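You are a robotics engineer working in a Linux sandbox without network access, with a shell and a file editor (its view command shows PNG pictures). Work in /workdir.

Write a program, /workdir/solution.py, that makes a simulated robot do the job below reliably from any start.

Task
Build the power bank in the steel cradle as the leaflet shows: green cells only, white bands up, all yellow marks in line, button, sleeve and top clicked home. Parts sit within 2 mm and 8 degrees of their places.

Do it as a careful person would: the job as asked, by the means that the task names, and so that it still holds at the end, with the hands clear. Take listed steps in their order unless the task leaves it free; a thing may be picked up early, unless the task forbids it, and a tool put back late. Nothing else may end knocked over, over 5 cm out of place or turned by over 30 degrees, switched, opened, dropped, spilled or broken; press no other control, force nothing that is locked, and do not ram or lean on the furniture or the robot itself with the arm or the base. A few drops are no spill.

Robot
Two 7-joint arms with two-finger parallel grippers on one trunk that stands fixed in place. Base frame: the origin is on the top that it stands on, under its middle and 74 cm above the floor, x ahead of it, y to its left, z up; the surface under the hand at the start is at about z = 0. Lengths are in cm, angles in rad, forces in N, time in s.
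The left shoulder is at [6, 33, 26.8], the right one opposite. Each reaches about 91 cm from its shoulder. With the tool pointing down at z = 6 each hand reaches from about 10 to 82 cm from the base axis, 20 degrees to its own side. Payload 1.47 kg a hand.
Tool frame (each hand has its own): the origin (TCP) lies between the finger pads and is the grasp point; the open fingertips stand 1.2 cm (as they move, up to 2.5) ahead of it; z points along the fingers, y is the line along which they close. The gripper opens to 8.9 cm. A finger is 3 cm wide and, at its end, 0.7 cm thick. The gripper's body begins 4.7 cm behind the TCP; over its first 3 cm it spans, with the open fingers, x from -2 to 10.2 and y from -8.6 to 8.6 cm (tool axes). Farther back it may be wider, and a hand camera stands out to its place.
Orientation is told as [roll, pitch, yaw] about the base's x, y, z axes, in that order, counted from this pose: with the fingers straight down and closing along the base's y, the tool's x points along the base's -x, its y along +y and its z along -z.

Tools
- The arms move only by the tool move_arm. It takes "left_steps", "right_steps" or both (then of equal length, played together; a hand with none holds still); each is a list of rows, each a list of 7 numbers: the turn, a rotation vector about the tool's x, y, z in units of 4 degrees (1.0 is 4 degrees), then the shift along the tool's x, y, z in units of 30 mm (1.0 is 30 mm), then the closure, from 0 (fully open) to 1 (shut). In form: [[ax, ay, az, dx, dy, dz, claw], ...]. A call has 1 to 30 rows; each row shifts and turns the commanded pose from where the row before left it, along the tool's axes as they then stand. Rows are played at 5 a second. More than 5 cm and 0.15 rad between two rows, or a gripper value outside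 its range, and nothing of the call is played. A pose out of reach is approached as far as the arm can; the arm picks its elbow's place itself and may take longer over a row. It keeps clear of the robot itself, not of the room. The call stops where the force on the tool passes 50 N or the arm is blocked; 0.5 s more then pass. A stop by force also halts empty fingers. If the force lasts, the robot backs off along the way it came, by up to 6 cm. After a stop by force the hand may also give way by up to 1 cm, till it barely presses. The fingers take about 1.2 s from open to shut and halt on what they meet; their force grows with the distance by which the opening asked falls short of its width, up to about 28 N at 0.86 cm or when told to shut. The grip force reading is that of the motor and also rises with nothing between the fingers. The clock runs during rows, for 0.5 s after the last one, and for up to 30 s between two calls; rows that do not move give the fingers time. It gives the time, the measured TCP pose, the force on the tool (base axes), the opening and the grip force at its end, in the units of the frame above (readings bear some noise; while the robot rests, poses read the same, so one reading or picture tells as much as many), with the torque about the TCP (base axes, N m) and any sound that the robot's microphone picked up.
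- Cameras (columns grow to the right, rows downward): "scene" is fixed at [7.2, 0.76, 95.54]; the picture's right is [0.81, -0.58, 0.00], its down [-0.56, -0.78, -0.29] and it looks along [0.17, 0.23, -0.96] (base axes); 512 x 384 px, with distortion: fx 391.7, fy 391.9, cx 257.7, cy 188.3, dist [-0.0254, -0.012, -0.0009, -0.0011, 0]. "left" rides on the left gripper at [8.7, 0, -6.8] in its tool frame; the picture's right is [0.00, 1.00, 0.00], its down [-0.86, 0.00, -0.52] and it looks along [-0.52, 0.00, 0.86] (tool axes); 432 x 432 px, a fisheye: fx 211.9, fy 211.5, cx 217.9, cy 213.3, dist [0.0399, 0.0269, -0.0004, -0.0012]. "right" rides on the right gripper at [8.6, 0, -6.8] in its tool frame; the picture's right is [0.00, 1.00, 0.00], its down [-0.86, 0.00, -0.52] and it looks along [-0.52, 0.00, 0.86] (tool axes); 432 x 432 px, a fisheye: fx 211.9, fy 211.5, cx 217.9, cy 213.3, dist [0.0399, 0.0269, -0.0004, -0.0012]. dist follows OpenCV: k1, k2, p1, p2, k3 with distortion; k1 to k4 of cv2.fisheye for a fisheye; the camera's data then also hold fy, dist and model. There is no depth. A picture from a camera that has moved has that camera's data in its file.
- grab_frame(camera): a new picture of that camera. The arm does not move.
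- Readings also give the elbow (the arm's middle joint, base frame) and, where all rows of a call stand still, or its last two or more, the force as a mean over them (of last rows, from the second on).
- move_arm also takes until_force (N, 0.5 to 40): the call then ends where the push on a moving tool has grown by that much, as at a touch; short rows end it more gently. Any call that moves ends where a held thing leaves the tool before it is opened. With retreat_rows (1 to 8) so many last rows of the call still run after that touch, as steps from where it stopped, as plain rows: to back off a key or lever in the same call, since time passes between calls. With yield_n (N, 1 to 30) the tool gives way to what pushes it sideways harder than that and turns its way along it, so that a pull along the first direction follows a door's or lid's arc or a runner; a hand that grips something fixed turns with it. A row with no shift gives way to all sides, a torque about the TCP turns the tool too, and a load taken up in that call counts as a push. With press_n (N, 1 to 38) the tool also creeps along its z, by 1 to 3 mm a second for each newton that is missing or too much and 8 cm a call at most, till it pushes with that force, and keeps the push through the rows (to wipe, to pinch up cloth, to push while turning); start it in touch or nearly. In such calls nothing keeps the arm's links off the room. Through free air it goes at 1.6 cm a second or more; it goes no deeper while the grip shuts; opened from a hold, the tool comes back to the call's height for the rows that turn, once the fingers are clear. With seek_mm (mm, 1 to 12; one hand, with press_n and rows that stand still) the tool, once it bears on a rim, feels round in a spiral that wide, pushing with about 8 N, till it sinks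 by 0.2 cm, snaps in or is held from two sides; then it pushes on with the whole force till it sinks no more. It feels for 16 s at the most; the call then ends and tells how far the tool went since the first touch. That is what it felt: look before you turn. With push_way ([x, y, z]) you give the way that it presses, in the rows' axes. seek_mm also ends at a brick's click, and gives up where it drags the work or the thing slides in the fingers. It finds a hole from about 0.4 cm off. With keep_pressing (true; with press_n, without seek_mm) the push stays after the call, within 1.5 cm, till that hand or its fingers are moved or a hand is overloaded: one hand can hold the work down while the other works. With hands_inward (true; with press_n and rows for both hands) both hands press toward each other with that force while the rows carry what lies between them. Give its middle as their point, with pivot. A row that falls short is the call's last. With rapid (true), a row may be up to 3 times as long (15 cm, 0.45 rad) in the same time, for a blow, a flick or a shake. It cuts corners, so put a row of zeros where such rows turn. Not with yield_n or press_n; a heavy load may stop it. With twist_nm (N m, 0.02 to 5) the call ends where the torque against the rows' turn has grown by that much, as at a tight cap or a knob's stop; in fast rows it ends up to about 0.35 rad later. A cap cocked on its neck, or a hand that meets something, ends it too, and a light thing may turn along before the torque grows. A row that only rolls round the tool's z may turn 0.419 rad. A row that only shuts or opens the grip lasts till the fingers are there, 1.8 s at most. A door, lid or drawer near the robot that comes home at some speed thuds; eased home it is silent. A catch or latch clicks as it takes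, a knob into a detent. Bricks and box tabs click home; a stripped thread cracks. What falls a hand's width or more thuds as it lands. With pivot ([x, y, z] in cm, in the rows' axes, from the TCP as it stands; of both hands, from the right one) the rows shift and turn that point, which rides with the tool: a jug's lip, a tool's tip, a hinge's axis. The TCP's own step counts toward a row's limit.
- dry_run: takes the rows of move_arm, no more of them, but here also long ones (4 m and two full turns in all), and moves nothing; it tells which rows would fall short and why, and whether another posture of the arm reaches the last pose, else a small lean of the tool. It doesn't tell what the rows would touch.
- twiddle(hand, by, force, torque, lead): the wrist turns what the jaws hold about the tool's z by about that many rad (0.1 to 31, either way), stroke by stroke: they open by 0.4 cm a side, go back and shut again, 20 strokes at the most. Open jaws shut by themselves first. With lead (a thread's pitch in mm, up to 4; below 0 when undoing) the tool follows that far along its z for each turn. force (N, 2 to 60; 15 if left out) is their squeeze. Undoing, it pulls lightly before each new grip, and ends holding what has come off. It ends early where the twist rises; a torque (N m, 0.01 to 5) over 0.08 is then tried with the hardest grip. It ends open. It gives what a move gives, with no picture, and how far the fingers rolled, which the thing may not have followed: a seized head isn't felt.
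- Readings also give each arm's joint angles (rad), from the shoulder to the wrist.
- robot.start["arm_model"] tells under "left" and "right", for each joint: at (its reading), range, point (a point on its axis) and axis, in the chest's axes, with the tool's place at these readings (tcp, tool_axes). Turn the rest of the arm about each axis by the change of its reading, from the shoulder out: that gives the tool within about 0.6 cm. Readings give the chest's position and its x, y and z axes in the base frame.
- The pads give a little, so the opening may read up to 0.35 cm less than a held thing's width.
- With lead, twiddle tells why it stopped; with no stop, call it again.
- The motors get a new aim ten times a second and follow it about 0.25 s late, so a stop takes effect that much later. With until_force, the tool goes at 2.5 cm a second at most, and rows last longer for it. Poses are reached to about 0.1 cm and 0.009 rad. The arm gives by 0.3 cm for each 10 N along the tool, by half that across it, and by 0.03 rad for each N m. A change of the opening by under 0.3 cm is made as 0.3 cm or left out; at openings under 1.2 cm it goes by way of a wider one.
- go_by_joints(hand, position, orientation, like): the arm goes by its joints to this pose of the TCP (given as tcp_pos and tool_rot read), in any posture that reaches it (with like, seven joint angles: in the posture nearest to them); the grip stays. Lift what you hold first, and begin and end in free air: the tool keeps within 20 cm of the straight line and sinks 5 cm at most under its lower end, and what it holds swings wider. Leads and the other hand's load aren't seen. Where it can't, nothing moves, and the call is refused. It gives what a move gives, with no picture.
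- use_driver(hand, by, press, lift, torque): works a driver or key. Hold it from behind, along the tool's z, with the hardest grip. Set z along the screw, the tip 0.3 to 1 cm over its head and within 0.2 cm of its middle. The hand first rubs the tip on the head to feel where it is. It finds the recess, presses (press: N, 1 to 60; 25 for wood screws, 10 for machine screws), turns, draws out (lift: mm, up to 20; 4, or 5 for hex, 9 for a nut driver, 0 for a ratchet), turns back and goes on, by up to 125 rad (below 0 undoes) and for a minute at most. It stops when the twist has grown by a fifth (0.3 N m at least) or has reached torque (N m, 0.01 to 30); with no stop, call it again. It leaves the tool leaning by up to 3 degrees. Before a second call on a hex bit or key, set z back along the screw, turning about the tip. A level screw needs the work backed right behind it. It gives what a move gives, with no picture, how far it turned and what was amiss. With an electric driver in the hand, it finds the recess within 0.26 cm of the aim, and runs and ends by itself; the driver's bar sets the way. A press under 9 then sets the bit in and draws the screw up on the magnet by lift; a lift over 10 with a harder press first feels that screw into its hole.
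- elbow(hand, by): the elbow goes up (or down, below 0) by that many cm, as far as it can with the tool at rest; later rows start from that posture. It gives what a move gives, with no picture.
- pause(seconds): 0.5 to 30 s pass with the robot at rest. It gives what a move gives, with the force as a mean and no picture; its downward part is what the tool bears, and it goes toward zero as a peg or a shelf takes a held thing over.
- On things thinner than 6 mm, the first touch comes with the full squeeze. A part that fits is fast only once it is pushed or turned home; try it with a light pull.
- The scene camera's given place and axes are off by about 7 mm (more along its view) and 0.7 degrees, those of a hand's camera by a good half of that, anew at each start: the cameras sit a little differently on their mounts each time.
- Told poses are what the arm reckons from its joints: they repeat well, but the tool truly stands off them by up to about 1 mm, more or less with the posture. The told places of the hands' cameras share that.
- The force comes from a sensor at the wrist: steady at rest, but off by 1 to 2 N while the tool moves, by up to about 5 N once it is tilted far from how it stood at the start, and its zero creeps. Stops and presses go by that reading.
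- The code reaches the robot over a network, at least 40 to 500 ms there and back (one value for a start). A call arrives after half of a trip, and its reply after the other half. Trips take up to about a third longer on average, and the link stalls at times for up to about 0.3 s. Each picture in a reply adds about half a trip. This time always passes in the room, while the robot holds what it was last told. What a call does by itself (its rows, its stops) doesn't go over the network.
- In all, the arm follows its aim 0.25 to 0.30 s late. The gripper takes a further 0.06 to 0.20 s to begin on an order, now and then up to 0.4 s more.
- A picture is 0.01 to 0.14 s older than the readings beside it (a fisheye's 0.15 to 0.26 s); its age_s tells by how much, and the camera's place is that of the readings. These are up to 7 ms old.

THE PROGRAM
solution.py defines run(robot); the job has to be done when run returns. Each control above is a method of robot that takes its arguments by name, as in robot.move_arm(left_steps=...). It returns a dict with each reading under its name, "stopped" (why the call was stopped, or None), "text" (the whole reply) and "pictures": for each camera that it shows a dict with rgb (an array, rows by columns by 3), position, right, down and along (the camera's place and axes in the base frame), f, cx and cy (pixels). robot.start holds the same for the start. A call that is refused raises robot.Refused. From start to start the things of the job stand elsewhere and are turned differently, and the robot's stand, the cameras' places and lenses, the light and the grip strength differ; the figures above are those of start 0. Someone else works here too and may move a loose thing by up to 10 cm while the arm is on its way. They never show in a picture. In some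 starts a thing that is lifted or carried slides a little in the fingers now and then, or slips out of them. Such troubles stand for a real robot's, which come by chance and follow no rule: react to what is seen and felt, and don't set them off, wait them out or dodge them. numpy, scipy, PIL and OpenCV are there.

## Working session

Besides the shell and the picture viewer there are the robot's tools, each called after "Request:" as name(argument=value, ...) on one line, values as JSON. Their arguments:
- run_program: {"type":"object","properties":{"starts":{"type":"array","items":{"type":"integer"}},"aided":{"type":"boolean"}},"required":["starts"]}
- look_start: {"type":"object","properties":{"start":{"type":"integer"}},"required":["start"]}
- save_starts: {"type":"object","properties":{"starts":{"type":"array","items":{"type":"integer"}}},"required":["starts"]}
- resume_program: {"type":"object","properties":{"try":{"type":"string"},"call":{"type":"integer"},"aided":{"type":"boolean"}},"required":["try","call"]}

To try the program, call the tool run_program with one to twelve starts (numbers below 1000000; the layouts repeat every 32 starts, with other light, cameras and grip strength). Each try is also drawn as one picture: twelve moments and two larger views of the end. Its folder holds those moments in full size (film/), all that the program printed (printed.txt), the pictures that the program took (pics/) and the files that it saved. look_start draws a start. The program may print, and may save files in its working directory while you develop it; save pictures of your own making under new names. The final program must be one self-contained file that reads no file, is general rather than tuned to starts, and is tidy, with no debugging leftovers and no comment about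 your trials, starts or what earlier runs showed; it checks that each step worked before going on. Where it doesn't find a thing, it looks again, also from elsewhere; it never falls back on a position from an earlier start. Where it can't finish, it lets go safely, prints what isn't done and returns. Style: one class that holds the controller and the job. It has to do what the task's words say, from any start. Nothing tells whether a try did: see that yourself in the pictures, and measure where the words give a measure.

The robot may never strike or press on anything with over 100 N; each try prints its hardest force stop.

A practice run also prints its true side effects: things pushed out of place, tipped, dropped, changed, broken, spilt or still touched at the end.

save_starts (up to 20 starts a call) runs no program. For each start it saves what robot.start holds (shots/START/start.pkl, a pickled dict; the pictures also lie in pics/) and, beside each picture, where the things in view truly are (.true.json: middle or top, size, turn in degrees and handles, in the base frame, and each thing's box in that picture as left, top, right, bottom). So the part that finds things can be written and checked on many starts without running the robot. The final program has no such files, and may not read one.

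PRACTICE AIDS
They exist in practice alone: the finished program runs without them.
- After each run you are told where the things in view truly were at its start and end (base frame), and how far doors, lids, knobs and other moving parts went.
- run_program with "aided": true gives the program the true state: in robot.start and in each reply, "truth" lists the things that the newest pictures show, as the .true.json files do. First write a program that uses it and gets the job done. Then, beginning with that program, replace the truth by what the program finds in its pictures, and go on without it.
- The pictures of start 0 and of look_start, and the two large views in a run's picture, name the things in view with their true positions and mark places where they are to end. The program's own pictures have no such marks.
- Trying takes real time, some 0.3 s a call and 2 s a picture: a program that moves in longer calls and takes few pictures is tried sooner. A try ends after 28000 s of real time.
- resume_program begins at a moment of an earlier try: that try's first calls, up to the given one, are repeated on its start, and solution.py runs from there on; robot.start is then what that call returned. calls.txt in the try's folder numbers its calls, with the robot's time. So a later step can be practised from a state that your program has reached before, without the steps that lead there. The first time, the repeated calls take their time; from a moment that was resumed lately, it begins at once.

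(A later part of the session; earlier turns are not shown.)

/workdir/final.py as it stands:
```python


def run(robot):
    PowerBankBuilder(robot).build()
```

```bash
cd /workdir; for s in 4012; do echo "## $s"; grep -E "SABOTAGE|DROP|LOCATED|Setback|Gave|Error|END|askew|== |LOSE|DONE|ADD|put down" runs/030_start$s/dev.txt | sed 's/array//g; s/ t[0-9]* p/ p/' | cut -c1-150 | tail -n +14; done
```

```text
## 4012
[135 p29]   ADD shell [0. 0.]
[139 p30]   DONE True shell err [ 0.01 -0.03 -0.01] -0.3 tilt 0/0 sup 0.72 [ 0.02  0.02 -0.22 -0.04 -0.   -0.  ] fill 0.75 0.98
[139 p30] == take left cell err [ 0.07  0.02 -0.05] 0.0 tilt 0/0 [-0.55 -9.38  3.25] cost 1.4 room 1.4 tries 2
[155 p34] LOSE cell [-0.47 -9.43 11.97] 0 cell err [ 0.14 -0.07  8.67] 0.0 tilt 0/0
Setback: the cell slipped out of the fingers.
[162 p36] == take left cell err [ 0.1  -0.01 -0.05] 0.0 tilt 0/0 [ -9.59 -12.29   3.25] cost 0.3 room 3.7 tries 2
[189 p42]   ADD cell [1.05 1.05]
[193 p43]   DONE True cell err [ 0.06 -0.04 -0.04] 0.0 tilt 0/0 sup 0.72 [ 0.01 -0.01  0.01 -0.   -0.    0.  ] fill 0.50 0.77
[193 p43] == take left cell err [ 0.07 -0.07 -0.05] 0.0 tilt 0/0 [ -9.68 -21.85   3.25] cost 1.0 room 2.1 tries 2
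[220 p49]   ADD cell [ 1.05 -1.05]
[224 p50]   DONE True cell err [ 0.04 -0.   -0.05] 0.0 tilt 0/0 sup 0.75 [ 0.   -0.02 -0.13 -0.01 -0.02  0.  ] fill 0.38 0.96
[224 p50] == take left cell err [ 0.1  -0.12 -0.05] 0.0 tilt 0/0 [25.99 19.21  3.25] cost 2.8 room 0.7 tries 2
[254 p56]   ADD cell [-1.05  1.05]
[258 p57]   DONE True cell err [ 0.15 -0.02 -0.05] 0.0 tilt 0/0 sup 0.83 [ 0.   -0.   -0.04 -0.01 -0.01  0.  ] fill 0.50 0.77
[258 p57] == take left cell err [ 0.54 -0.35 -0.02] 0.0 tilt 90/90 [ -5.   -13.24   0.88] cost 8.5 room -0.7 tries 0
[291 p61] LOSE cell [-12.42  -7.77   3.76] 0 cell err [-6.97  5.24  2.86] 0.0 tilt 0/90
[293 p62]   put down [-12.61  -9.95  11.06] [(([-12.47,  -7.84,   3.3 ]), 180), (([ 1.1, -1. ,  5.2]), 0), (([1.1, 1.1, 5.2]), 0), (([-1.1,  1.1,  5.2
[304 p65] == take left cell err [ 0.09 -0.06 -0.05] 0.0 tilt 180/180 [-12.37  -7.85   3.25] cost 2.2 room 1.5 tries 0
[330 p69] LOSE cell [-15.44  -7.7    0.9 ] 0 cell err [-3.05  0.23 -2.4 ] 0.0 tilt 90/180
[332 p70]   put down [-15.54  -7.43  11.65] [(([-15.6 ,  -7.69,   0.9 ]), 90), (([ 1.09, -0.98,  5.2 ]), 0), (([1.09, 1.12, 5.2 ]), 0), (([-1.11,  1.1
[346 p73] == take left cell err [ 0.12 -0.06 -0.02] 0.0 tilt 90/90 [-15.52  -7.72   0.88] cost 1.7 room 4.0 tries 0
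[373 p77] LOSE cell [-12.51  -7.57   3.31] 0 cell err [3.01 0.   2.41] 0.0 tilt 0/90
[375 p78]   put down [-13.06  -9.63  10.99] [(([-12.53,  -7.61,   3.3 ]), 0), (([ 1.11, -0.99,  5.2 ]), 0), (([1.12, 1.11, 5.2 ]), 0), (([-1.08,  1.13
[379 p79] == take left cell err [ 0.08  0.01 -0.05] 0.0 tilt 0/0 [-12.45  -7.62   3.25] cost 0.4 room 4.0 tries 2
[406 p85]   ADD cell [-1.05 -1.05]
[410 p86]   DONE True cell err [ 0.12 -0.04 -0.06] 0.0 tilt 0/0 sup 0.79 [-0.01 -0.   -0.13 -0.02  0.01 -0.  ] fill 0.39 0.85
[410 p86] == take left cap err [ 0.1  -0.06  0.  ] 0.1 tilt 0/0 [10.17  9.7   0.45] cost 0.9 room 4.0 tries 2
[417 p88] LOSE cap [10.14  9.74  0.45] 8 cap err [9.27 0.9  0.  ] -1.1 tilt 0/0
Setback: the cap is not where it was.
[421 p89] == take left cap err [ 0.11 -0.07  0.  ] -0.1 tilt 0/0 [0.99 8.77 0.45] cost 1.9 room 3.6 tries 0
[445 p93] LOSE cap [-12.48  -7.69   0.46] 0 cap err [-13.45 -16.54   0.01] -0.2 tilt 0/0
[447 p94]   put down [-12.5   -7.83  11.21] [(([-12.61,  -7.76,   0.8 ]), 0)]
[450 p95] == take left cap err [ 0.14 -0.01  0.  ] -0.2 tilt 0/0 [-12.47  -7.79   0.45] cost 0.4 room 4.0 tries 2
[478 p101]   ADD cap [0. 0.]
[482 p102]   DONE True cap err [ 0.11 -0.11  0.  ] -0.1 tilt 0/0 sup 0.74 [-0.01 -0.   -0.01 -0.    0.01 -0.  ] fill 0.34 1.00
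[482 p102] == take left board err [ 0.1  -0.04 -0.05] -0.9 tilt 0/0 [ 9.02 -4.93  0.75] cost 3.5 room 1.6 tries 2
[513 p108]   ADD board [0. 0.]
[517 p109]   DONE True board err [ 0.09  0.02 -0.1 ] -0.3 tilt 0/0 sup 0.82 [ 0.   -0.    0.01  0.01  0.01 -0.  ] fill 1.00 1.00
[517 p109] == take left button err [ 0.05 -0.07 -0.05] 0.0 tilt 0/0 [27.47 -1.36  0.55] cost 1.3 room 3.4 tries 2
[548 p115]   ADD button [ 0.   -0.78]
[552 p116]   DONE True button err [ 0.14  0.03 -0.05] 0.0 tilt 0/0 sup 0.92 [ 0.    0.   -0.   -0.01 -0.    0.  ] fill 1.00 0.94
[552 p116] == take left sleeve err [ 0.07 -0.07  0.  ] -0.2 tilt 0/0 [-11.53   3.36   2.7 ] cost 0.7 room 4.0 tries 2
[570 p120] DROP sleeve r 1.0 foot 11.6
[574 p120] LOSE sleeve [-0.9   0.2  17.27] 0 sleeve err [10.71 -3.07 14.58] 35.6 tilt 0/0
Setback: the sleeve slipped out of the fingers.
[585 p123]   askew [ 0.05 -0.07  6.9 ] ('q 0.69', ([-2.32,  0.25,  8.86]), 'sleeve err [ 0.29  0.07 -0.84] -2.0 tilt 34/51') cpu 16
[585 p123]   askew [-3.5  1.   9.9] ('q 0.73', ([-2.71,  0.08,  9.66]), 'sleeve err [-0.1  -0.11 -0.04] -5.1 tilt 36/51') cpu 14
[585 p123] LOCATED sleeve err [-0.1  -0.11 -0.04] -5.1 tilt 36/51 [-2.71  0.08  9.66] perched True
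[585 p123] == take left sleeve err [-0.1  -0.11 -0.04] -5.1 tilt 36/51 [-2.71  0.08  9.66] cost 0.4 room 4.0 tries 0
[589 p124] LOSE sleeve [-2.72  0.08  9.66] 3 sleeve err [-0.1  -0.1  -0.04] -5.1 tilt 36/51
Setback: the sleeve is not where it was.
[598 p127]   askew [ 0.04 -0.04  6.9 ] ('q 0.51', ([-2.71,  0.41,  9.14]), 'sleeve err [-0.1   0.19 -0.56] 2.3 tilt 31/51') cpu 15
[598 p127]   askew [-2.9  1.  11.1] ('q 0.81', ([-2.71,  0.34,  9.63]), 'sleeve err [-0.09  0.12 -0.07] 0.5 tilt 35/51') cpu 12
[598 p127] LOCATED sleeve err [-0.09  0.12 -0.07] 0.5 tilt 35/51 [-2.71  0.34  9.63] perched True
[598 p127] == take left sleeve err [-0.09  0.12 -0.07] 0.5 tilt 35/51 [-2.71  0.34  9.63] cost 1.3 room 3.0 tries 0
[621 p131] LOSE sleeve [-12.43  -7.62   2.63] 0 sleeve err [-9.92 -8.04 -7.07] -28.6 tilt 1/51
[623 p132]   put down [-12.51  -7.89  11.12] [(([-12.59,  -7.91,   2.5 ]), 90)]
[626 p133] LOCATED sleeve err [0.11 0.03 0.  ] 5.2 tilt 90/90 [-12.48  -7.85   2.5 ] perched False
[630 p134]   DONE True button err [-0.61 -0.   -0.15] 0.0 tilt 0/12 sup 0.65 [ 0.   -0.   -0.01  0.    0.   -0.  ] fill 1.00 0.80
[630 p134] == take left sleeve err [0.11 0.04 0.  ] 5.5 tilt 90/90 [-12.48  -7.86   2.5 ] cost 1.6 room 3.2 tries 0
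[657 p138] LOSE sleeve [-12.46  -4.73   2.96] 0 sleeve err [0.14 3.17 0.46] -14.4 tilt 1/90
[659 p139]   put down [-12.54  -6.04  11.09] [(([-12.51,  -3.8 ,   2.7 ]), 180)]
[680 p144] == take left sleeve err [0.05 0.02 0.  ] -0.7 tilt 0/180 [-12.45  -3.72   2.7 ] cost 0.7 room 4.0 tries 2
Setback: the sleeve did not go in.
Setback: the sleeve did not go in.
[735 p152] LOSE sleeve [-12.36  -7.63   2.71] 0 sleeve err [-12.28  -7.58  -9.39] 31.0 tilt 0/179
[737 p153]   put down [-12.25  -7.63  11.  ] [(([-12.45,  -7.7 ,   2.7 ]), 180)]
[748 p156]   askew [0.15 0.09 6.9 ] ('q 0.30', ([ 0.75, -0.96,  7.37]), 'sleeve err [13.24  6.72  4.68] -34.9 tilt 31/180') cpu 13
[765 p160] LOCATED sleeve err [0.07 0.06 0.  ] 2.1 tilt 0/180 [-12.42  -7.61   2.7 ] perched False
[768 p161]   DONE False button err [11.55  7.21  8.25] 0.0 tilt 0/4 sup 0.39 [-0.01  0.    0.03 -0.    0.   -0.  ] fill 1.00 0.00
[771 p162] LOSE sleeve [-12.41  -7.69   2.7 ] 3 sleeve err [ 0.07 -0.02  0.  ] 1.2 tilt 0/180
[771 p162]   DONE False button err [11.49  7.2   8.25] 0.0 tilt 0/4 sup 0.47 [ 0.01  0.    0.19  0.    0.   -0.  ] fill 1.00 0.00
[771 p162] LOSE button [-0.01 -0.74  9.74] 0 button err [11.49  7.2   8.25] 0.0 tilt 0/4
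[774 p163]   DONE False board err [11.9   7.36  8.29] -31.0 tilt 0/4 sup 0.34 [-0.    0.   -0.09 -0.01 -0.01  0.  ] fill 1.00 0.00
[777 p164]   DONE False board err [11.61  7.49  8.3 ] -30.5 tilt 0/4 sup 0.29 [-0.    0.   -0.01 -0.02 -0.02 -0.  ] fill 1.00 0.00
[777 p164] LOSE board [-0.27  0.13  9.4 ] 0 board err [11.61  7.49  8.3 ] -30.5 tilt 0/4
[780 p165]   DONE False cap err [-1.52 -0.05 -0.  ] 3.4 tilt 0/18 sup 0.23 [-0.    0.    0.06 -0.    0.01 -0.  ] fill 0.36 1.00
[783 p166]   DONE True cap err [-1.51  0.02 -0.01] 2.9 tilt 0/18 sup 0.46 [-0.   -0.01  0.03 -0.    0.01 -0.  ] fill 0.33 1.00
Setback: parts have been knocked off the build.
[942 p203]   askew [-0.01  0.08  9.4 ] ('q 0.45', ([1.55, 0.74, 8.31]), 'board err [13.45  8.07  7.21] 63.0 tilt 172/4') cpu 15
Setback: no board is to be seen.
[1130 p246]   askew [-0.01  0.08  9.4 ] ('q 0.50', ([1.37, 0.44, 8.49]), 'board err [13.26  7.78  7.39] 59.3 tilt 172/4') cpu 13
Setback: no board is to be seen.
[1224 p266]   askew [-0.04  0.08  9.4 ] ('q 0.46', ([-1.85,  0.48,  9.13]), 'board err [10.06  7.84  8.04] 114.3 tilt 28/4') cpu 9
Setback: no board is to be seen.
[1302 p281]   askew [ 0.06 -0.04  9.4 ] ('q 0.47', ([-2.15,  0.48,  9.04]), 'board err [9.65 7.98 7.94] -49.1 tilt 31/4') cpu 10
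Setback: no board is to be seen.
Gave up: the board could not be put in. Not done: board, button, sleeve, top.
[1353 p288] END 7 cpu 1569 MB 860 mount [ 0.28 -0.02 -0.04]
```

```bash
cd /workdir && wc -l src/*.py final.py dev.py && ls runs | tail -15 && grep -E "DROP|LOCATED|Setback|END" runs/030_start4002/dev.txt | cut -c1-220 | head -60
```

```text
    28 src/init.py
    93 src/m0.py
    28 src/m0b.py
   119 src/m0c.py
   371 src/m1.py
   165 src/m2.py
   292 src/m3.py
    63 src/m3b.py
   653 src/m4.py
   200 src/m5.py
     4 final.py
    80 dev.py
  2096 total
029_start3044
029_start3047
029_start3050
029_start3055
029_start3062
030_sol.py
030_start3011
030_start3047
030_start3062
030_start4001
030_start4002
030_start4006
030_start4012
030_start4018
030_start4025
[57 t142 p9] DROP shell r 0.6 foot 7.3
Setback: the shell slipped out of the fingers.
Setback: there is no free route for the arm.
[151 t456 p30] LOCATED shell err [-0.    0.05 -0.03] -1.0 tilt 5/0 [-0.08  0.16  3.37] perched True
[186 t538 p38] LOCATED shell err [ 0.05 -0.   -0.  ] 0.7 tilt 0/0 [8.06 9.58 1.8 ] perched False
[360 t912 p77] DROP cap r 1.0 foot 9.5
Setback: the cap slipped out of the fingers.
[377 t947 p81] LOCATED cap err [ 0.28 -0.27 -1.19] -7.8 tilt 0/25 [13.79 -1.38  0.45] perched False
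Setback: the cap is not where it was.
Setback: the cap is not where it was.
Setback: the cap is not where it was.
Setback: the cap is not where it was.
Setback: the cap is not where it was.
Setback: the cap is not where it was.
Setback: the cap is not where it was.
[1081 t2959 p232] DROP board r 0.0 foot 10.3
Setback: the board slipped out of the fingers.
[1096 t2988 p235] LOCATED board err [ 0.05 -0.02 -0.18] 0.2 tilt 1/0 [-0.07  0.02  9.31] perched True
[1124 t3077 p241] LOCATED board err [-0.   -0.05 -0.04] -0.1 tilt 0/0 [-9.98  6.54  0.75] perched False
[1318 t3482 p274] END 11 cpu 1341 MB 857 mount [-0.19  0.08  0.23]
```

```bash
cd /workdir && grep -E "DROP|LOCATED|Setback|END" runs/030_start4018/dev.txt | cut -c1-220 | head -60
```

```text
Setback: the cell slipped out of the fingers.
[379 t859 p74] DROP board r 3.4 foot 10.8
Setback: the board slipped out of the fingers.
[462 t1097 p96] LOCATED board err [-0.96  1.2  -0.94] 4.6 tilt 180/103 [-22.65  -4.62   0.75] perched False
Setback: the board is not where it was.
[703 t1683 p153] DROP button r 1.0 foot 10.9
Setback: the button slipped out of the fingers.
[827 t2000 p187] LOCATED button err [ 0.15 -0.04 -0.  ] 0.0 tilt 90/90 [ -5.45 -11.77   0.59] perched False
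Setback: the button is not where it was.
Setback: the button slipped out of the fingers.
Setback: the button slipped out of the fingers.
Setback: the button slipped out of the fingers.
Setback: the button is not where it was.
[1151 t2760 p260] DROP sleeve r 0.0 foot 11.3
Setback: the sleeve slipped out of the fingers.
[1165 t2787 p263] LOCATED sleeve err [-0.1   0.04  0.06] -0.0 tilt 1/0 [-0.14  0.05  7.05] perched True
[1221 t2933 p271] END 11 cpu 1016 MB 912 mount [-0.31 -0.05  0.53]
```

```bash
cd /workdir && cat src/m4.py
```

```text
    # ------------------------------------------------------------------ looking round

    def look(self):
        self.call("pause", seconds=0.5)
        picture = self.call("grab_frame", camera=self.hand)["pictures"][self.hand]
        view = self.last_view[self.hand] = self.view_of(picture, self.hand)
        self.study(view)
        self.views = self.views[-19:] + [view]
        for old in self.views[-4:-3]:
            old.rgb, old.edges, old.shades = None, None, old.shades.astype(np.float16)
        return view

    def go(self, plan):
        self.travel(plan.posture, self.surroundings(self.opening(), load=self.load_of(self.held)))

    def plan_way(self, way, world, posture=None):
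        """The best posture for a way of the tool: near the given one and not far from the usual."""
        posture = self.joints() if posture is None else posture
        usual = np.r_[self.arms[self.hand].usual[:6], posture[6]]
        return self.posture_along(way, world, (posture + usual) / 2)

    def look_for(self, points, weights, normals=None):
        """Looks from the new place that shows the most of these points."""
        gaps = np.linalg.norm(points[:, None] - points, axis=2)
        centre = points[(np.exp(-0.5 * (gaps / 12) ** 2) @ weights).argmax()]
        sight = Record(**vars(self.last_view[self.hand]))
        gripper, others = np.vstack(self.hand_spheres(self.opening())), self.others(self.held)
        gripper = gripper[np.linalg.norm(gripper[:, :3] - self.lens[self.hand][:3, 3], axis=1) > 6]
        options = []
        shifts = np.arange(-16, 17, 8)
        for x, y, yaw, z in itertools.product(shifts, shifts, np.arange(8) * np.pi / 4, (15, 21)):
            tool = flat_pose(centre[0] + x, centre[1] + y, yaw, z) @ pose(turn=TOOL_DOWN)
            sight.told = tool @ self.lens[self.hand]
            sight.robot = np.c_[apply(tool, gripper[:, :3]), gripper[:, 3]]
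            worth = weights * self.clearness(sight, points, others)
            if normals is not None:
                towards = sight.told[:3, 3] - points
                facing = (towards * normals).sum(1) / np.linalg.norm(towards, axis=1)
                worth *= np.clip(2.5 * facing - 0.5, 0, 1)
            been = np.array([np.linalg.norm((view.told - sight.told)[:3, 3]) for view in self.views[-8:]])
            options.append((worth.sum() * np.prod(1 - 0.8 * np.exp(-0.5 * (been / 5) ** 2)), tool))
        self.unseen[np.linalg.norm(self.patches[:, :2] - centre[:2], axis=1) < 9] *= 0.7
        world, plans = self.surroundings(self.opening()), []
        for worth, tool in sorted(options, key=lambda option: -option[0]):
            if worth <= 0 or len(plans) > 14 or plans and worth < 0.5 * plans[0].worth:
                break
            plan = self.plan_way([tool], world)
            if plan and plan.room > 0.8:
                plan.worth = worth
                plans.append(plan)
        if not plans:
            return False
        self.go(max(plans, key=lambda plan: plan.worth / (2.5 + plan.cost)))
        self.look()
        return True

    def find_cradle(self):
        """Looks for the cradle from where the hands are, turning the wrists if need be."""
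        for hand in self.arms:
            self.last_view[hand] = self.view_of(self.robot.start["pictures"][hand], hand)
            self.lens[hand] = inverse(self.tool(hand)) @ self.last_view[hand].told
            self.study(self.last_view[hand])
        starts = {hand: self.tool(hand) for hand in self.arms}
        for lean, hand, turn in itertools.product((0, 0.3), self.arms, (-1.3, 1.3, -2.6, 2.6, 0)):
            if self.stack:
                break
            self.hand = hand
            tool = starts[hand] @ pose(turn=(0, 0, turn)) @ pose(turn=(0, lean, 0))
            plan = self.posture_along([tool], self.surroundings(FULL_OPENING), self.joints())
            if plan and plan.room > 0 and np.abs(plan.posture - self.joints())[:6].max() < 0.7:
                self.go(plan)
                self.look()
        if not self.stack:
            raise Setback("the cradle is nowhere to be seen")

    def lacking(self):
        """The kinds of which fewer parts are known for sure than the power bank needs."""
        sure = [*self.stack, *(thing for thing in self.loose if len(thing.sightings) > 1)]
        return [kind for kind in PARTS if sum(thing.kind is kind for thing in sure) < kind.count]

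    def find(self, kind):
        """Looks round till all parts are known, and which way round one of this kind is; gives that
        one, or None."""
        def appeal(part):
            return (2 * part.perched + (part.pose[2, 2] > 0.9)
                    + 0.3 * np.mean([seen.quality for seen in part.sightings])
                    - 0.005 * np.linalg.norm(self.middle(part) - self.tool()[:3, 3]))

        for attempt in range(40):
            doubtful = [self.middle(t) + t.kind.height * UP for t in self.loose if len(t.sightings) < 2]
            choice = [t for t in self.loose if t.kind is kind and len(t.sightings) > 1]
            if self.lacking() and (doubtful or self.unseen.max() > 0.05) and (attempt < 8 or not choice):
                worth = self.unseen > 0.1 * self.unseen.max()
                weights = np.r_[self.unseen[worth], np.full(len(doubtful), 3.0)]
                if self.look_for(np.vstack([self.patches[worth], *doubtful]), weights) or not choice:
                    continue
            if not choice:
                break
            thing = max(choice, key=appeal)
            if not thing.rivals or attempt > 30:
                return thing
            signs = [(apply(T, mark.spots), mark.normals @ T[:3, :3].T)
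                     for T in (thing.pose, *thing.rivals) for mark in kind.signs]
            spots, normals = (np.vstack(values) for values in zip(*signs))
            if not self.look_for(spots, np.ones(len(spots)), normals):
                return thing
        return None

    def seek(self, step, place):
        """Looks from three sides for a missing part that may lie askew or on something near a place."""
        kind, seat = step.kind, self.seat_of(step)
        points = place + list(itertools.product((-3, 0, 3), (-3, 0, 3), (0, 1.5)))
        views = [self.views[-1] for _ in range(3)
                 if kind in self.lacking() and self.look_for(points, np.ones(len(points)))]
        if len(views) < 2 or kind not in self.lacking():
            return
        self.loose = [t for t in self.loose if t.kind is not kind or len(t.sightings) > 1]
        seats = [apply(self.seat_of(s), kind.middle) for s in self.steps_left() if s.kind is kind]
        spots = [[spot for spot in group if np.linalg.norm((spot - place)[:2]) < 9]
                 for group in (seats, self.colour_spots(views, kind))]
        found = filter(None, (self.match_askew(views, kind, spot, seat) for spot in spots[0] + spots[1][:2]))
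        thing = max(found, key=lambda thing: thing.quality, default=None)
        if thing and thing.quality > 0.7:
            self.loose.append(thing)
            self.orient(thing)

    def locate(self, step):
        """A loose part for a step, wherever it has got to; one that is in the way comes first."""
        build = self.stack[0].pose[:3, 3] + self.stack_top() * UP
        if self.shaken:
            self.seek(step, build)
        thing = self.find(step.kind)
        if not thing:
            for place in [build, *self.colour_spots(self.views, step.kind)[:2]]:
                self.seek(step, place)
            thing = self.find(step.kind)
        if thing:
            return thing
        if self.strikes % 2:
            self.change_hands()
        self.tumbled.add(step.kind.name)
        self.unseen[:] = 1.0
        self.strikes += 1
        raise Setback(f"no {step.kind.name} is to be seen")

    def plan_rest(self):
        """A posture in which this arm waits, high up and out of the other one's way."""
        arm, world = self.arms[self.hand], self.surroundings(FULL_OPENING)
        tools = [flat_pose(*arm.foot[:2], bearing) @ flat_pose(30, 0, yaw, 48) @ pose(turn=TOOL_DOWN)
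                 for bearing in np.arange(-0.5, 1.1, 0.5) * np.sign(arm.foot[1]) for yaw in (0, 1.6, -1.6)]
        postures = np.vstack([self.postures_for(tool)[::2] for tool in tools])
        room = np.minimum(self.arm_room(postures, world), self.hand_room(self.tools_at(postures), world))

        def worth(posture):
            spheres = self.body_spheres(self.hand, posture)[np.count_nonzero(arm.link < 2):]
            low = spheres[spheres[:, 2] < 52]
            gaps = [(np.linalg.norm(low[:, :2] - spot, axis=1) - low[:, 3]).min()
                    for spot in (self.stack[0].pose[:2, 3], (18, 0.3 * arm.foot[1]))]
            return np.minimum(gaps, 18).sum() - 3 * np.linalg.norm((posture - arm.usual) * JOINT_WEIGHTS)
        return max(postures[room > 2], key=worth, default=self.joints())

    def change_hands(self):
        """Sends the working arm to its rest and goes on with the other one."""
        arm = self.arms[self.hand]
        self.go(Record(posture=arm.rest))
        self.hand = OTHER[self.hand]

    # ------------------------------------------------------------------ taking a part

    @staticmethod
    def load_of(thing):
        """A thing in the hand as spheres in the tool frame."""
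        if thing is None:
            return None
        half = np.ptp(thing.kind.hull, axis=0) / 2
        radius = min(half.min(), 1.3)
        spots = [np.linspace(radius - h, h - radius, int(np.ceil(h / radius))) for h in half]
        centres = thing.kind.hull.min(0) + half + list(itertools.product(*spots))
        return np.c_[apply(thing.in_hand, centres), np.full(len(centres), radius)]

    def raised(self, tool, height):
        """A pose of the tool so much higher: straight up, or slanting away from an arm's foot."""
        away = min((tool[:2, 3] - arm.foot[:2] for arm in self.arms.values()), key=np.linalg.norm)
        distance = np.linalg.norm(away)
        return pose((*away / distance * min(0.3 * height, 0.9) * (distance < 12), height)) @ tool

    def way_down(self, tool, height):
        """Poses on the way down to a pose of the tool."""
        return [self.raised(tool, h) for h in np.linspace(height, 0, int(height / 1.8) + 2)]

    def headroom(self, tool, opening, load=None):
        """How far the tool has to rise for hand and load to be above all loose parts."""
        spheres = np.vstack([*self.hand_spheres(opening), *([] if load is None else [load])])
        return CLEAR_HEIGHT + 0.3 - (apply(tool, spheres[:, :3])[:, 2] - spheres[:, 3]).min()

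    def feel_down(self, goal, step=0.3):
        """Goes toward a pose till the hand touches something; tells whether it got there."""
        for _ in range(4):
            before = self.tool()[:3, 3]
            stopped = self.line(goal, step, until_force=4.5)["stopped"]
            self.check_hold()
            if not stopped or np.linalg.norm(self.tool()[:3, 3] - goal[:3, 3]) < 0.1:
                return True
            if np.linalg.norm(self.tool()[:3, 3] - before) < 0.15:
                break
        return False

    def rise(self, least=0.0):
        """Lifts the hand straight up, till it and its load are above all loose parts."""
        height = max(least, self.headroom(self.tool(), self.opening(), self.load_of(self.held)))
        first, last = (self.raised(self.tool(), h) for h in (min(height, 3.0), height))
        for goal in [first] * bool(np.any(first[:2, 3] != self.tool()[:2, 3])) + [last] * 3:
            if self.tool()[2, 3] < goal[2, 3] - 0.3:
                self.line(goal, 1.5)
                self.check_hold()

    def by_the_build(self, thing):
        return np.linalg.norm((self.middle(thing) - self.stack[0].pose[:3, 3])[:2]) < 8

    def lift_for(self, thing):
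        """How far a part has to be drawn straight up to come free of the build."""
        lowest = apply(thing.pose, thing.kind.hull)[:, 2].min()
        return self.by_the_build(thing) * (lowest > 0.5) * max(0.0, self.stack_top() + 1.5 - lowest)

    def check_hold(self):
        """Raises a Setback if the fingers have closed further on the part that they held."""
        held = self.held
        if not held or self.opening() > held.width - 0.35:
            return
        self.call("pause", seconds=2.0)
        if self.opening() > 0.6 * held.width:
            held.width = self.opening()
            self.gauge_held(self.look(), 2.0)
            raise Setback(f"the {held.kind.name} slid in the fingers")
        held.pose, held.sightings, self.held = self.tool() @ held.in_hand, [], None
        self.tumbled.add(held.kind.name)
        self.shaken, self.sleeve_up = self.shaken or self.by_the_build(held), UP
        self.lose(held)
        self.set_fingers(6.0)
        raise Setback(f"the {held.kind.name} slipped out of the fingers")

    def refit(self, view, things, frame, spread, home=None, tether=0.15):
        """Corrects the poses of things to what this view shows; tells whether it shows them.

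        With home, a point that the frame should be near, it also starts from beside them, so as
        not to take one edge for the next; tether is what a cm from that point counts against a fit.
        """
        others, found = self.others(*things), []
        for x, y in itertools.product((0,) if home is None else (0, -0.22, 0.22), repeat=2):
            shift = flat_pose(x, y)
            guesses = [Record(kind=thing.kind, pose=shift @ thing.pose) for thing in things]
            seen = self.fit(view, guesses, shift @ frame, spread, others)
            if seen and seen.support > 0.3:
                move = seen.move @ shift
                away = 0 if home is None else np.linalg.norm((move @ frame)[:2, 3] - home[:2])
                found.append((seen.support - tether * away, move))
        for thing in things if found else ():
            thing.pose = max(found, key=lambda entry: entry[0])[1] @ thing.pose
        return bool(found)

    def gauge_held(self, view, slide):
        """Measures how the part sits in the fingers; it may have slid down so far, and swung."""
        held, tool = self.held, self.tool()
        spread = [0.08, 0.08, 0.3, 0.005, 0.04, 0.01] if slide else [0.1, 0.06, 0.04, 0.003, 0.01, 0.01]
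        held.pose = tool @ held.in_hand
        frame = pose(apply(tool, (0, 0, tip_ahead(held.width) - 0.6)), tool[:3, :3])
        others, found = self.others(held), []
        for drop in np.arange(0, slide + 0.01, 0.3):
            guess = Record(kind=held.kind, pose=pose(-drop * UP) @ held.pose)
            seen = self.fit(view, [guess], frame, spread, others)
            if seen:
                found.append((seen.support - 0.1 * drop, seen.move @ guess.pose))
        support, fitted = max(found, key=lambda entry: entry[0], default=(0, None))
        if support > 0.3:
            held.in_hand = inverse(tool) @ fitted
        return support

    def approach(self, thing, grip, gape):
        """Brings the fingers to a loose part, checking on the way down that it still is there."""
< truncated lines 281-353 >
        world = self.surroundings(held.width + 0.8, ignore=self.stack)
        hover, plans = max(self.stack_top() + 1.5, CLEAR_HEIGHT + 0.5), []
        for turn in step.turns:
            tool = self.tool_at(step, turn, step.let_go, held.in_hand)
            plan = self.plan_way(self.way_down(tool, hover - step.let_go), world, posture)
            if plan:
                plan.turn, plan.hover = turn, hover
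                plans.append(plan)
        return min(plans, key=lambda plan: plan.cost, default=None)

    def plan_grip(self, thing, tool, width, pull=None):
        """A grip, given in the thing's frame, with the posture to begin it from; None if blocked."""
        goal, gape = thing.pose @ tool, width and width + 1.4
        way = self.way_down(goal, max(4.0, self.headroom(goal, gape), self.lift_for(thing)))
        pads = self.hand_spheres(width)[1]
        if (apply(goal, pads[:, :3])[:, 2] - pads[:, 3]).min() < -0.2:
            return None
        if pull is not None:
            way += [pose(share * pull) @ goal for share in (0.35, 0.7, 1)]
            way += self.way_down(way[-1], self.headroom(goal, gape))[-2::-1]
        plan = self.plan_way(way, self.surroundings(gape, ignore=[thing]))
        doubt = sum(np.exp(-np.sum(np.square([*(T[:3, 3] - goal[:3, 3]) / 2, *turn_between(T, goal) / 0.4])))
                    for T in self.failed_grips)
        return plan and Record(hand=self.hand, tool=tool, goal=goal, width=width, pull=pull, plan=plan,
                               room=plan.room, cost=plan.cost + 6 * doubt,
                               spin=np.eye(4), stand=np.eye(4), tries=0)

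    def building_grip(self, thing, step):
        """The best grip from above by which a standing part can be both taken and seated."""
        kind, grips = thing.kind, []
        if thing.pose[2, 2] < 0.8:
            return None
        x, y, tips = kind.hold
        yaws = range(0, 360, 30) if kind.round else (90, 270) if kind is BOARD else range(0, 360, 90)
        for beside in (1.0, -1.0) if kind is BUTTON else (0.0,):  # the button sits close to the sockets
            down = pose((-beside, 0, tips + tip_ahead(kind.width)), TOOL_DOWN)
            tools = [flat_pose(x, y, yaw) @ down for yaw in np.radians(yaws)]
            found = filter(None, (self.plan_grip(thing, tool, kind.width) for tool in tools))
            for grip in sorted(found, key=lambda grip: grip.cost)[:2 if kind.round else 4]:
                if kind.round:
                    grip.spin = flat_pose(0, 0, yaw_of(grip.tool) + np.pi * (beside >= 0))
                held = Record(width=kind.width, in_hand=inverse(grip.tool) @ grip.spin)
                seating = self.plan_seating(step, held, grip.plan.posture)
                if seating:
                    grip.room, grip.tries = min(grip.room, seating.room), 2
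                    grip.worth = 3.5 - grip.cost / 4 - seating.cost / 4 - 1.5 * max(0, 1 - grip.room)
                    grips.append(grip)
        return max(grips, key=lambda grip: grip.worth, default=None)

    def with_either_hand(self, planner, *arguments):
        """The grips that a planner finds for the working hand and, short of room, for the other."""
        working, grips = self.hand, []
        for self.hand in (working, OTHER[working]):
            grip = planner(*arguments)
            if grip:
                grip.worth += 0.3 * (self.hand == working)
                grips.append(grip)
                easy = grip.room > 0.8 and grip.cost < 9 and abs(grip.plan.posture[4]) < 1.5
                if easy and grip.stand[2, 2] > 0.3:
                    break
        self.hand = working
        return grips

    def add_to_build(self, step, turn):
        seat = self.seat_of(step) @ flat_pose(0, 0, turn)
        self.stack.append(Record(kind=step.kind, pose=seat, seat=step.seat, step=step, sightings=[]))
        self.unchecked = True

    def fallen_in(self, thing):
        """Counts a part to the build if it has fallen into a seat that centres it; tells whether."""
        kind = thing.kind
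        for step in (step for step in self.steps_left() if step.kind is kind and self.strikes < 2):
            off = inverse(self.seat_of(step)) @ thing.pose
            turn = min(step.turns, key=lambda turn: abs(wrap(turn - yaw_of(off))))
            if ((kind is CELL or step.fingertips or kind.name in self.clicked)
                    and off[2, 2] > 0.99 and thing.pose[2, 3] < step.let_go + 0.3
                    and np.linalg.norm(apply(off, kind.middle)[:2]) < 0.3
                    and (kind.round or abs(wrap(turn - yaw_of(off))) < 0.1)):
                self.loose = [t for t in self.loose if t is not thing]
                self.add_to_build(step, turn)
                self.shaken = False
                return True
        return False

    def check_build(self):
        """Strikes from the build what a falling part has knocked off it; tells whether all is there."""
        self.shaken, count = False, len(self.stack)
        while self.stack[-1].kind in (CAP, BOARD, BUTTON) and not self.sees_seated():
            self.tumbled.add(self.stack[-1].kind.name)
            self.lose(self.stack.pop())
        if len(self.stack) < count:
            raise Setback("parts have been knocked off the build")

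    def fetch(self, step):
        """Finds a step's part and takes it up, to seat it or else to set it down in a better way."""
        thing = self.locate(step)
        if self.fallen_in(thing):
            return
        if self.shaken and not thing.perched:
            return self.check_build()
        grips = self.with_either_hand(self.building_grip, thing, step)
        if not any(grip.room > 0.3 and grip.cost < 12 for grip in grips):
            grips += self.with_either_hand(self.turning_grip, thing)
        if not any(grip.room > 0.3 and grip.cost < 12 for grip in grips):
            grips += self.with_either_hand(self.pulling_grip, thing)
        if not grips:
            self.lose(thing, 4.0)
            raise Setback(f"neither hand can get at the {thing.kind.name}")
        grip = max(grips, key=lambda grip: grip.worth)
        if grip.hand != self.hand:
            self.change_hands()
        for _ in range(4 - self.views_taken[self.hand]):
            self.look_for(np.array([self.middle(t) + t.kind.height * UP for t in self.loose + self.stack]),
                          np.array([1.0 + 3 * (t is thing) for t in self.loose + self.stack]))
        self.failed_grips.append(grip.goal)
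        if grip.pull is None:
            self.take(thing, grip)
        else:
            self.pull(thing, grip)

    def gauge_stack(self, view, step):
        """Measures the part that guides this step's part in, together with what it stands on."""
        guide = next(thing for thing in self.stack if thing.kind is step.on)
        frame, home = pose(self.middle(guide)), (self.stack[0].pose @ guide.seat)[:3, 3]
        self.refit(view, self.stack[1:] or self.stack, frame, [0.1, 0.1, 0.02, 0.002, 0.002, 0.02], home, 0.9)
        if len(self.stack) > 2:
            self.refit(view, [guide], frame, [0.03, 0.03, 0.01, 0.002, 0.002, 0.01])

    def foot_height(self):
        return (self.tool() @ self.held.in_hand)[2, 3]

    def press(self, force, **options):
        """Pushes down, giving way sideways."""
        self.play(self.still(8), press_n=force, **options or {"yield_n": 1.5})

    def ease(self):
        self.play(self.still(6), press_n=1.5, yield_n=1)

    def click_home(self):
        """Pushes harder and harder till the part has clicked; tells whether it has."""
        for force in (9, 15, 21, 27, 34):
            if self.step.kind.name not in self.clicked:
                self.press(force)
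        self.ease()
        return self.step.kind.name in self.clicked

    def lower_in(self, step, turn):
        """Lowers the held part into its place; tells whether it went in."""
        def tool_at(foot):
            return self.tool_at(step, turn, foot, self.held.in_hand)

        self.line(tool_at(self.foot_height()))
        drop = step.kind is CELL
        self.feel_down(tool_at(step.let_go - (0 if drop else 0.7)), 0.15)
        for options in ({}, {"seek_mm": 3}):
            if self.foot_height() > step.let_go + 0.25:
                self.press(8, **options)
                self.ease()
                self.check_hold()
        return self.foot_height() < step.let_go + 0.3

    def install(self, step):
        """Brings the held part to its place, lets it go there and checks it."""
        plan = self.plan_seating(step, self.held, self.joints())
        if plan is None:
            raise Setback(f"the {step.kind.name} cannot be brought to its place as it is held")
        self.go(plan)
        for foot in (plan.hover, step.rim + 0.5):
            self.line(self.tool_at(step, plan.turn, self.foot_height(), self.held.in_hand))
            self.feel_down(self.tool_at(step, plan.turn, foot, self.held.in_hand))
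            view = self.look()
            self.check_hold()
            self.gauge_held(view, 0.9)
            self.gauge_stack(view, step)
        if not self.lower_in(step, plan.turn) and step.kind.name not in self.clicked:
            self.shaken = True
            self.rise(plan.hover - self.foot_height())
            raise Setback(f"the {step.kind.name} did not go in")
        if step.click and not step.fingertips and not self.click_home():
            self.rise(plan.hover - self.foot_height())
            raise Setback(f"the {step.kind.name} did not click")
        self.set_fingers(self.held.width + 0.8)
        self.held, self.shaken = None, False
        self.add_to_build(step, plan.turn)
        self.rise(4.0)

    def push_home(self, step):
        """Pushes the topmost part home with both fingertips on its rim."""
        self.set_fingers(step.fingertips)
        height = step.kind.height + tip_ahead(step.fingertips)
        rims = [self.stack[-1].pose @ flat_pose(0, 0, k * np.pi / 2, height) @ pose(turn=TOOL_DOWN)
                for k in range(4)]
        rim = min(rims, key=lambda rim: np.linalg.norm(turn_between(rim, self.tool())))
        if np.abs((rim - self.tool())[:2] / (0.1, 0.1, 0.1, 1.0)).max() > 1:
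            world = self.surroundings(step.fingertips, ignore=self.stack)
            plans = [(self.plan_way(self.way_down(rim, 4.0), world), rim) for rim in rims]
            plan, rim = min(plans, key=lambda entry: entry[0].cost if entry[0] else np.inf)
            if not plan:
                self.change_hands()
                raise Setback(f"this hand cannot push the {step.kind.name} home")
            self.go(plan)
        self.line(pose(1.5 * UP) @ rim)
        self.feel_down(pose(-0.5 * UP) @ rim, 0.15)
        self.click_home()
        self.rise(4.0)

    def shows_seated(self, view):
        """Whether a view shows the topmost part in its place."""
        thing = self.stack[-1]
        self.gauge_stack(view, thing.step)
        spread = [0.1, 0.1, 0.02, 0.002, 0.002, 1e-4 if thing.kind.round else 0.03]
        seen = self.refit(view, [thing], pose(self.middle(thing)), spread)
        return seen and self.filled(view, thing, self.others(thing))[1] > 0.4

    def sees_seated(self):
        """Whether the topmost part is seen in its place, from one of two new sides."""
        top = apply(self.stack[-1].pose, [(0, 0, self.stack[-1].kind.height + 0.1)])
        return any(self.look_for(top, np.ones(1)) and self.shows_seated(self.views[-1]) for _ in range(2))

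    def finish(self, step):
        """Pushes the topmost part home if need be, and checks that it is in place."""
        name = step.kind.name
        if step.fingertips and name not in self.clicked:
            self.push_home(step)
        self.set_fingers(7.0)
        seen = self.shows_seated(self.look()) or self.sees_seated()
        self.unchecked = False
        if name in self.clicked if step.fingertips else seen:
            return
        if step.kind is SLEEVE and name in self.tumbled:  # upside down it looks the same, but has no catch
            self.sleeve_up = -UP
        self.strikes, self.shaken = self.strikes + bool(step.fingertips), True
        self.tumbled.add(name)
        self.lose(self.stack.pop())
        raise Setback(f"the {name} is not home")

    def carry_out(self):
        """Adds a part to the build, going about it anew after each setback."""
        done, self.failed_grips, self.strikes = len(self.stack), [], 0
        for arm in self.arms.values():
            arm.shunned = []
        for _ in range(50):
            step = self.step = self.stack[-1].step if self.unchecked else self.steps_left()[0]
            try:
                self.check_hold()
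                self.rise()
                if self.unchecked:
                    self.finish(step)
                elif not self.held:
                    self.fetch(step)
                elif self.held.tries:
                    self.held.tries -= 1
                    self.install(step)
                else:
                    self.put_down(step)
            except (Setback, self.robot.Refused) as setback:
                print(f"Setback: {setback}.")
            if len(self.stack) > done and not self.unchecked:
                return
            if self.strikes > 3:
                break
        raise Setback(f"the {self.step.kind.name} could not be put in")

    def get_ready(self):
        """Finds the cradle and sends the arm that is farther from it to its rest."""
        self.find_cradle()
        cradle = self.stack[0].pose[:3, 3]
        self.hand = max(self.arms, key=lambda hand: np.linalg.norm(self.arms[hand].foot - cradle))
        self.arms[self.hand].rest = self.plan_rest()
        self.change_hands()
        self.arms[self.hand].rest = self.plan_rest()

    def withdraw(self):
        """Sets down whatever is still held and takes the hand away from the bench."""
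        mishaps = suppress(Setback, self.robot.Refused)
        with mishaps:
            if self.held:
                self.put_down(self.step)
        with mishaps:
            if self.held:
                self.feel_down(pose(-self.tool()[2, 3] * UP) @ self.tool())
                self.set_fingers(self.held.width + 1.4)
                self.held = None
        with mishaps:
            self.rise()
            if self.arms[self.hand].rest is not None:
                self.change_hands()

    def build(self):
        """Does the whole job, or as much of it as it can, and tells what is left."""
        try:
            self.get_ready()
            while self.steps_left():
                self.carry_out()
            print("The power bank is built.")
        except (Setback, self.robot.Refused) as setback:
            left = [self.step] * self.unchecked + self.steps_left()
            print(f"Gave up: {setback}. Not done: {', '.join(step.kind.name for step in left)}.")
        finally:
            self.withdraw()
```

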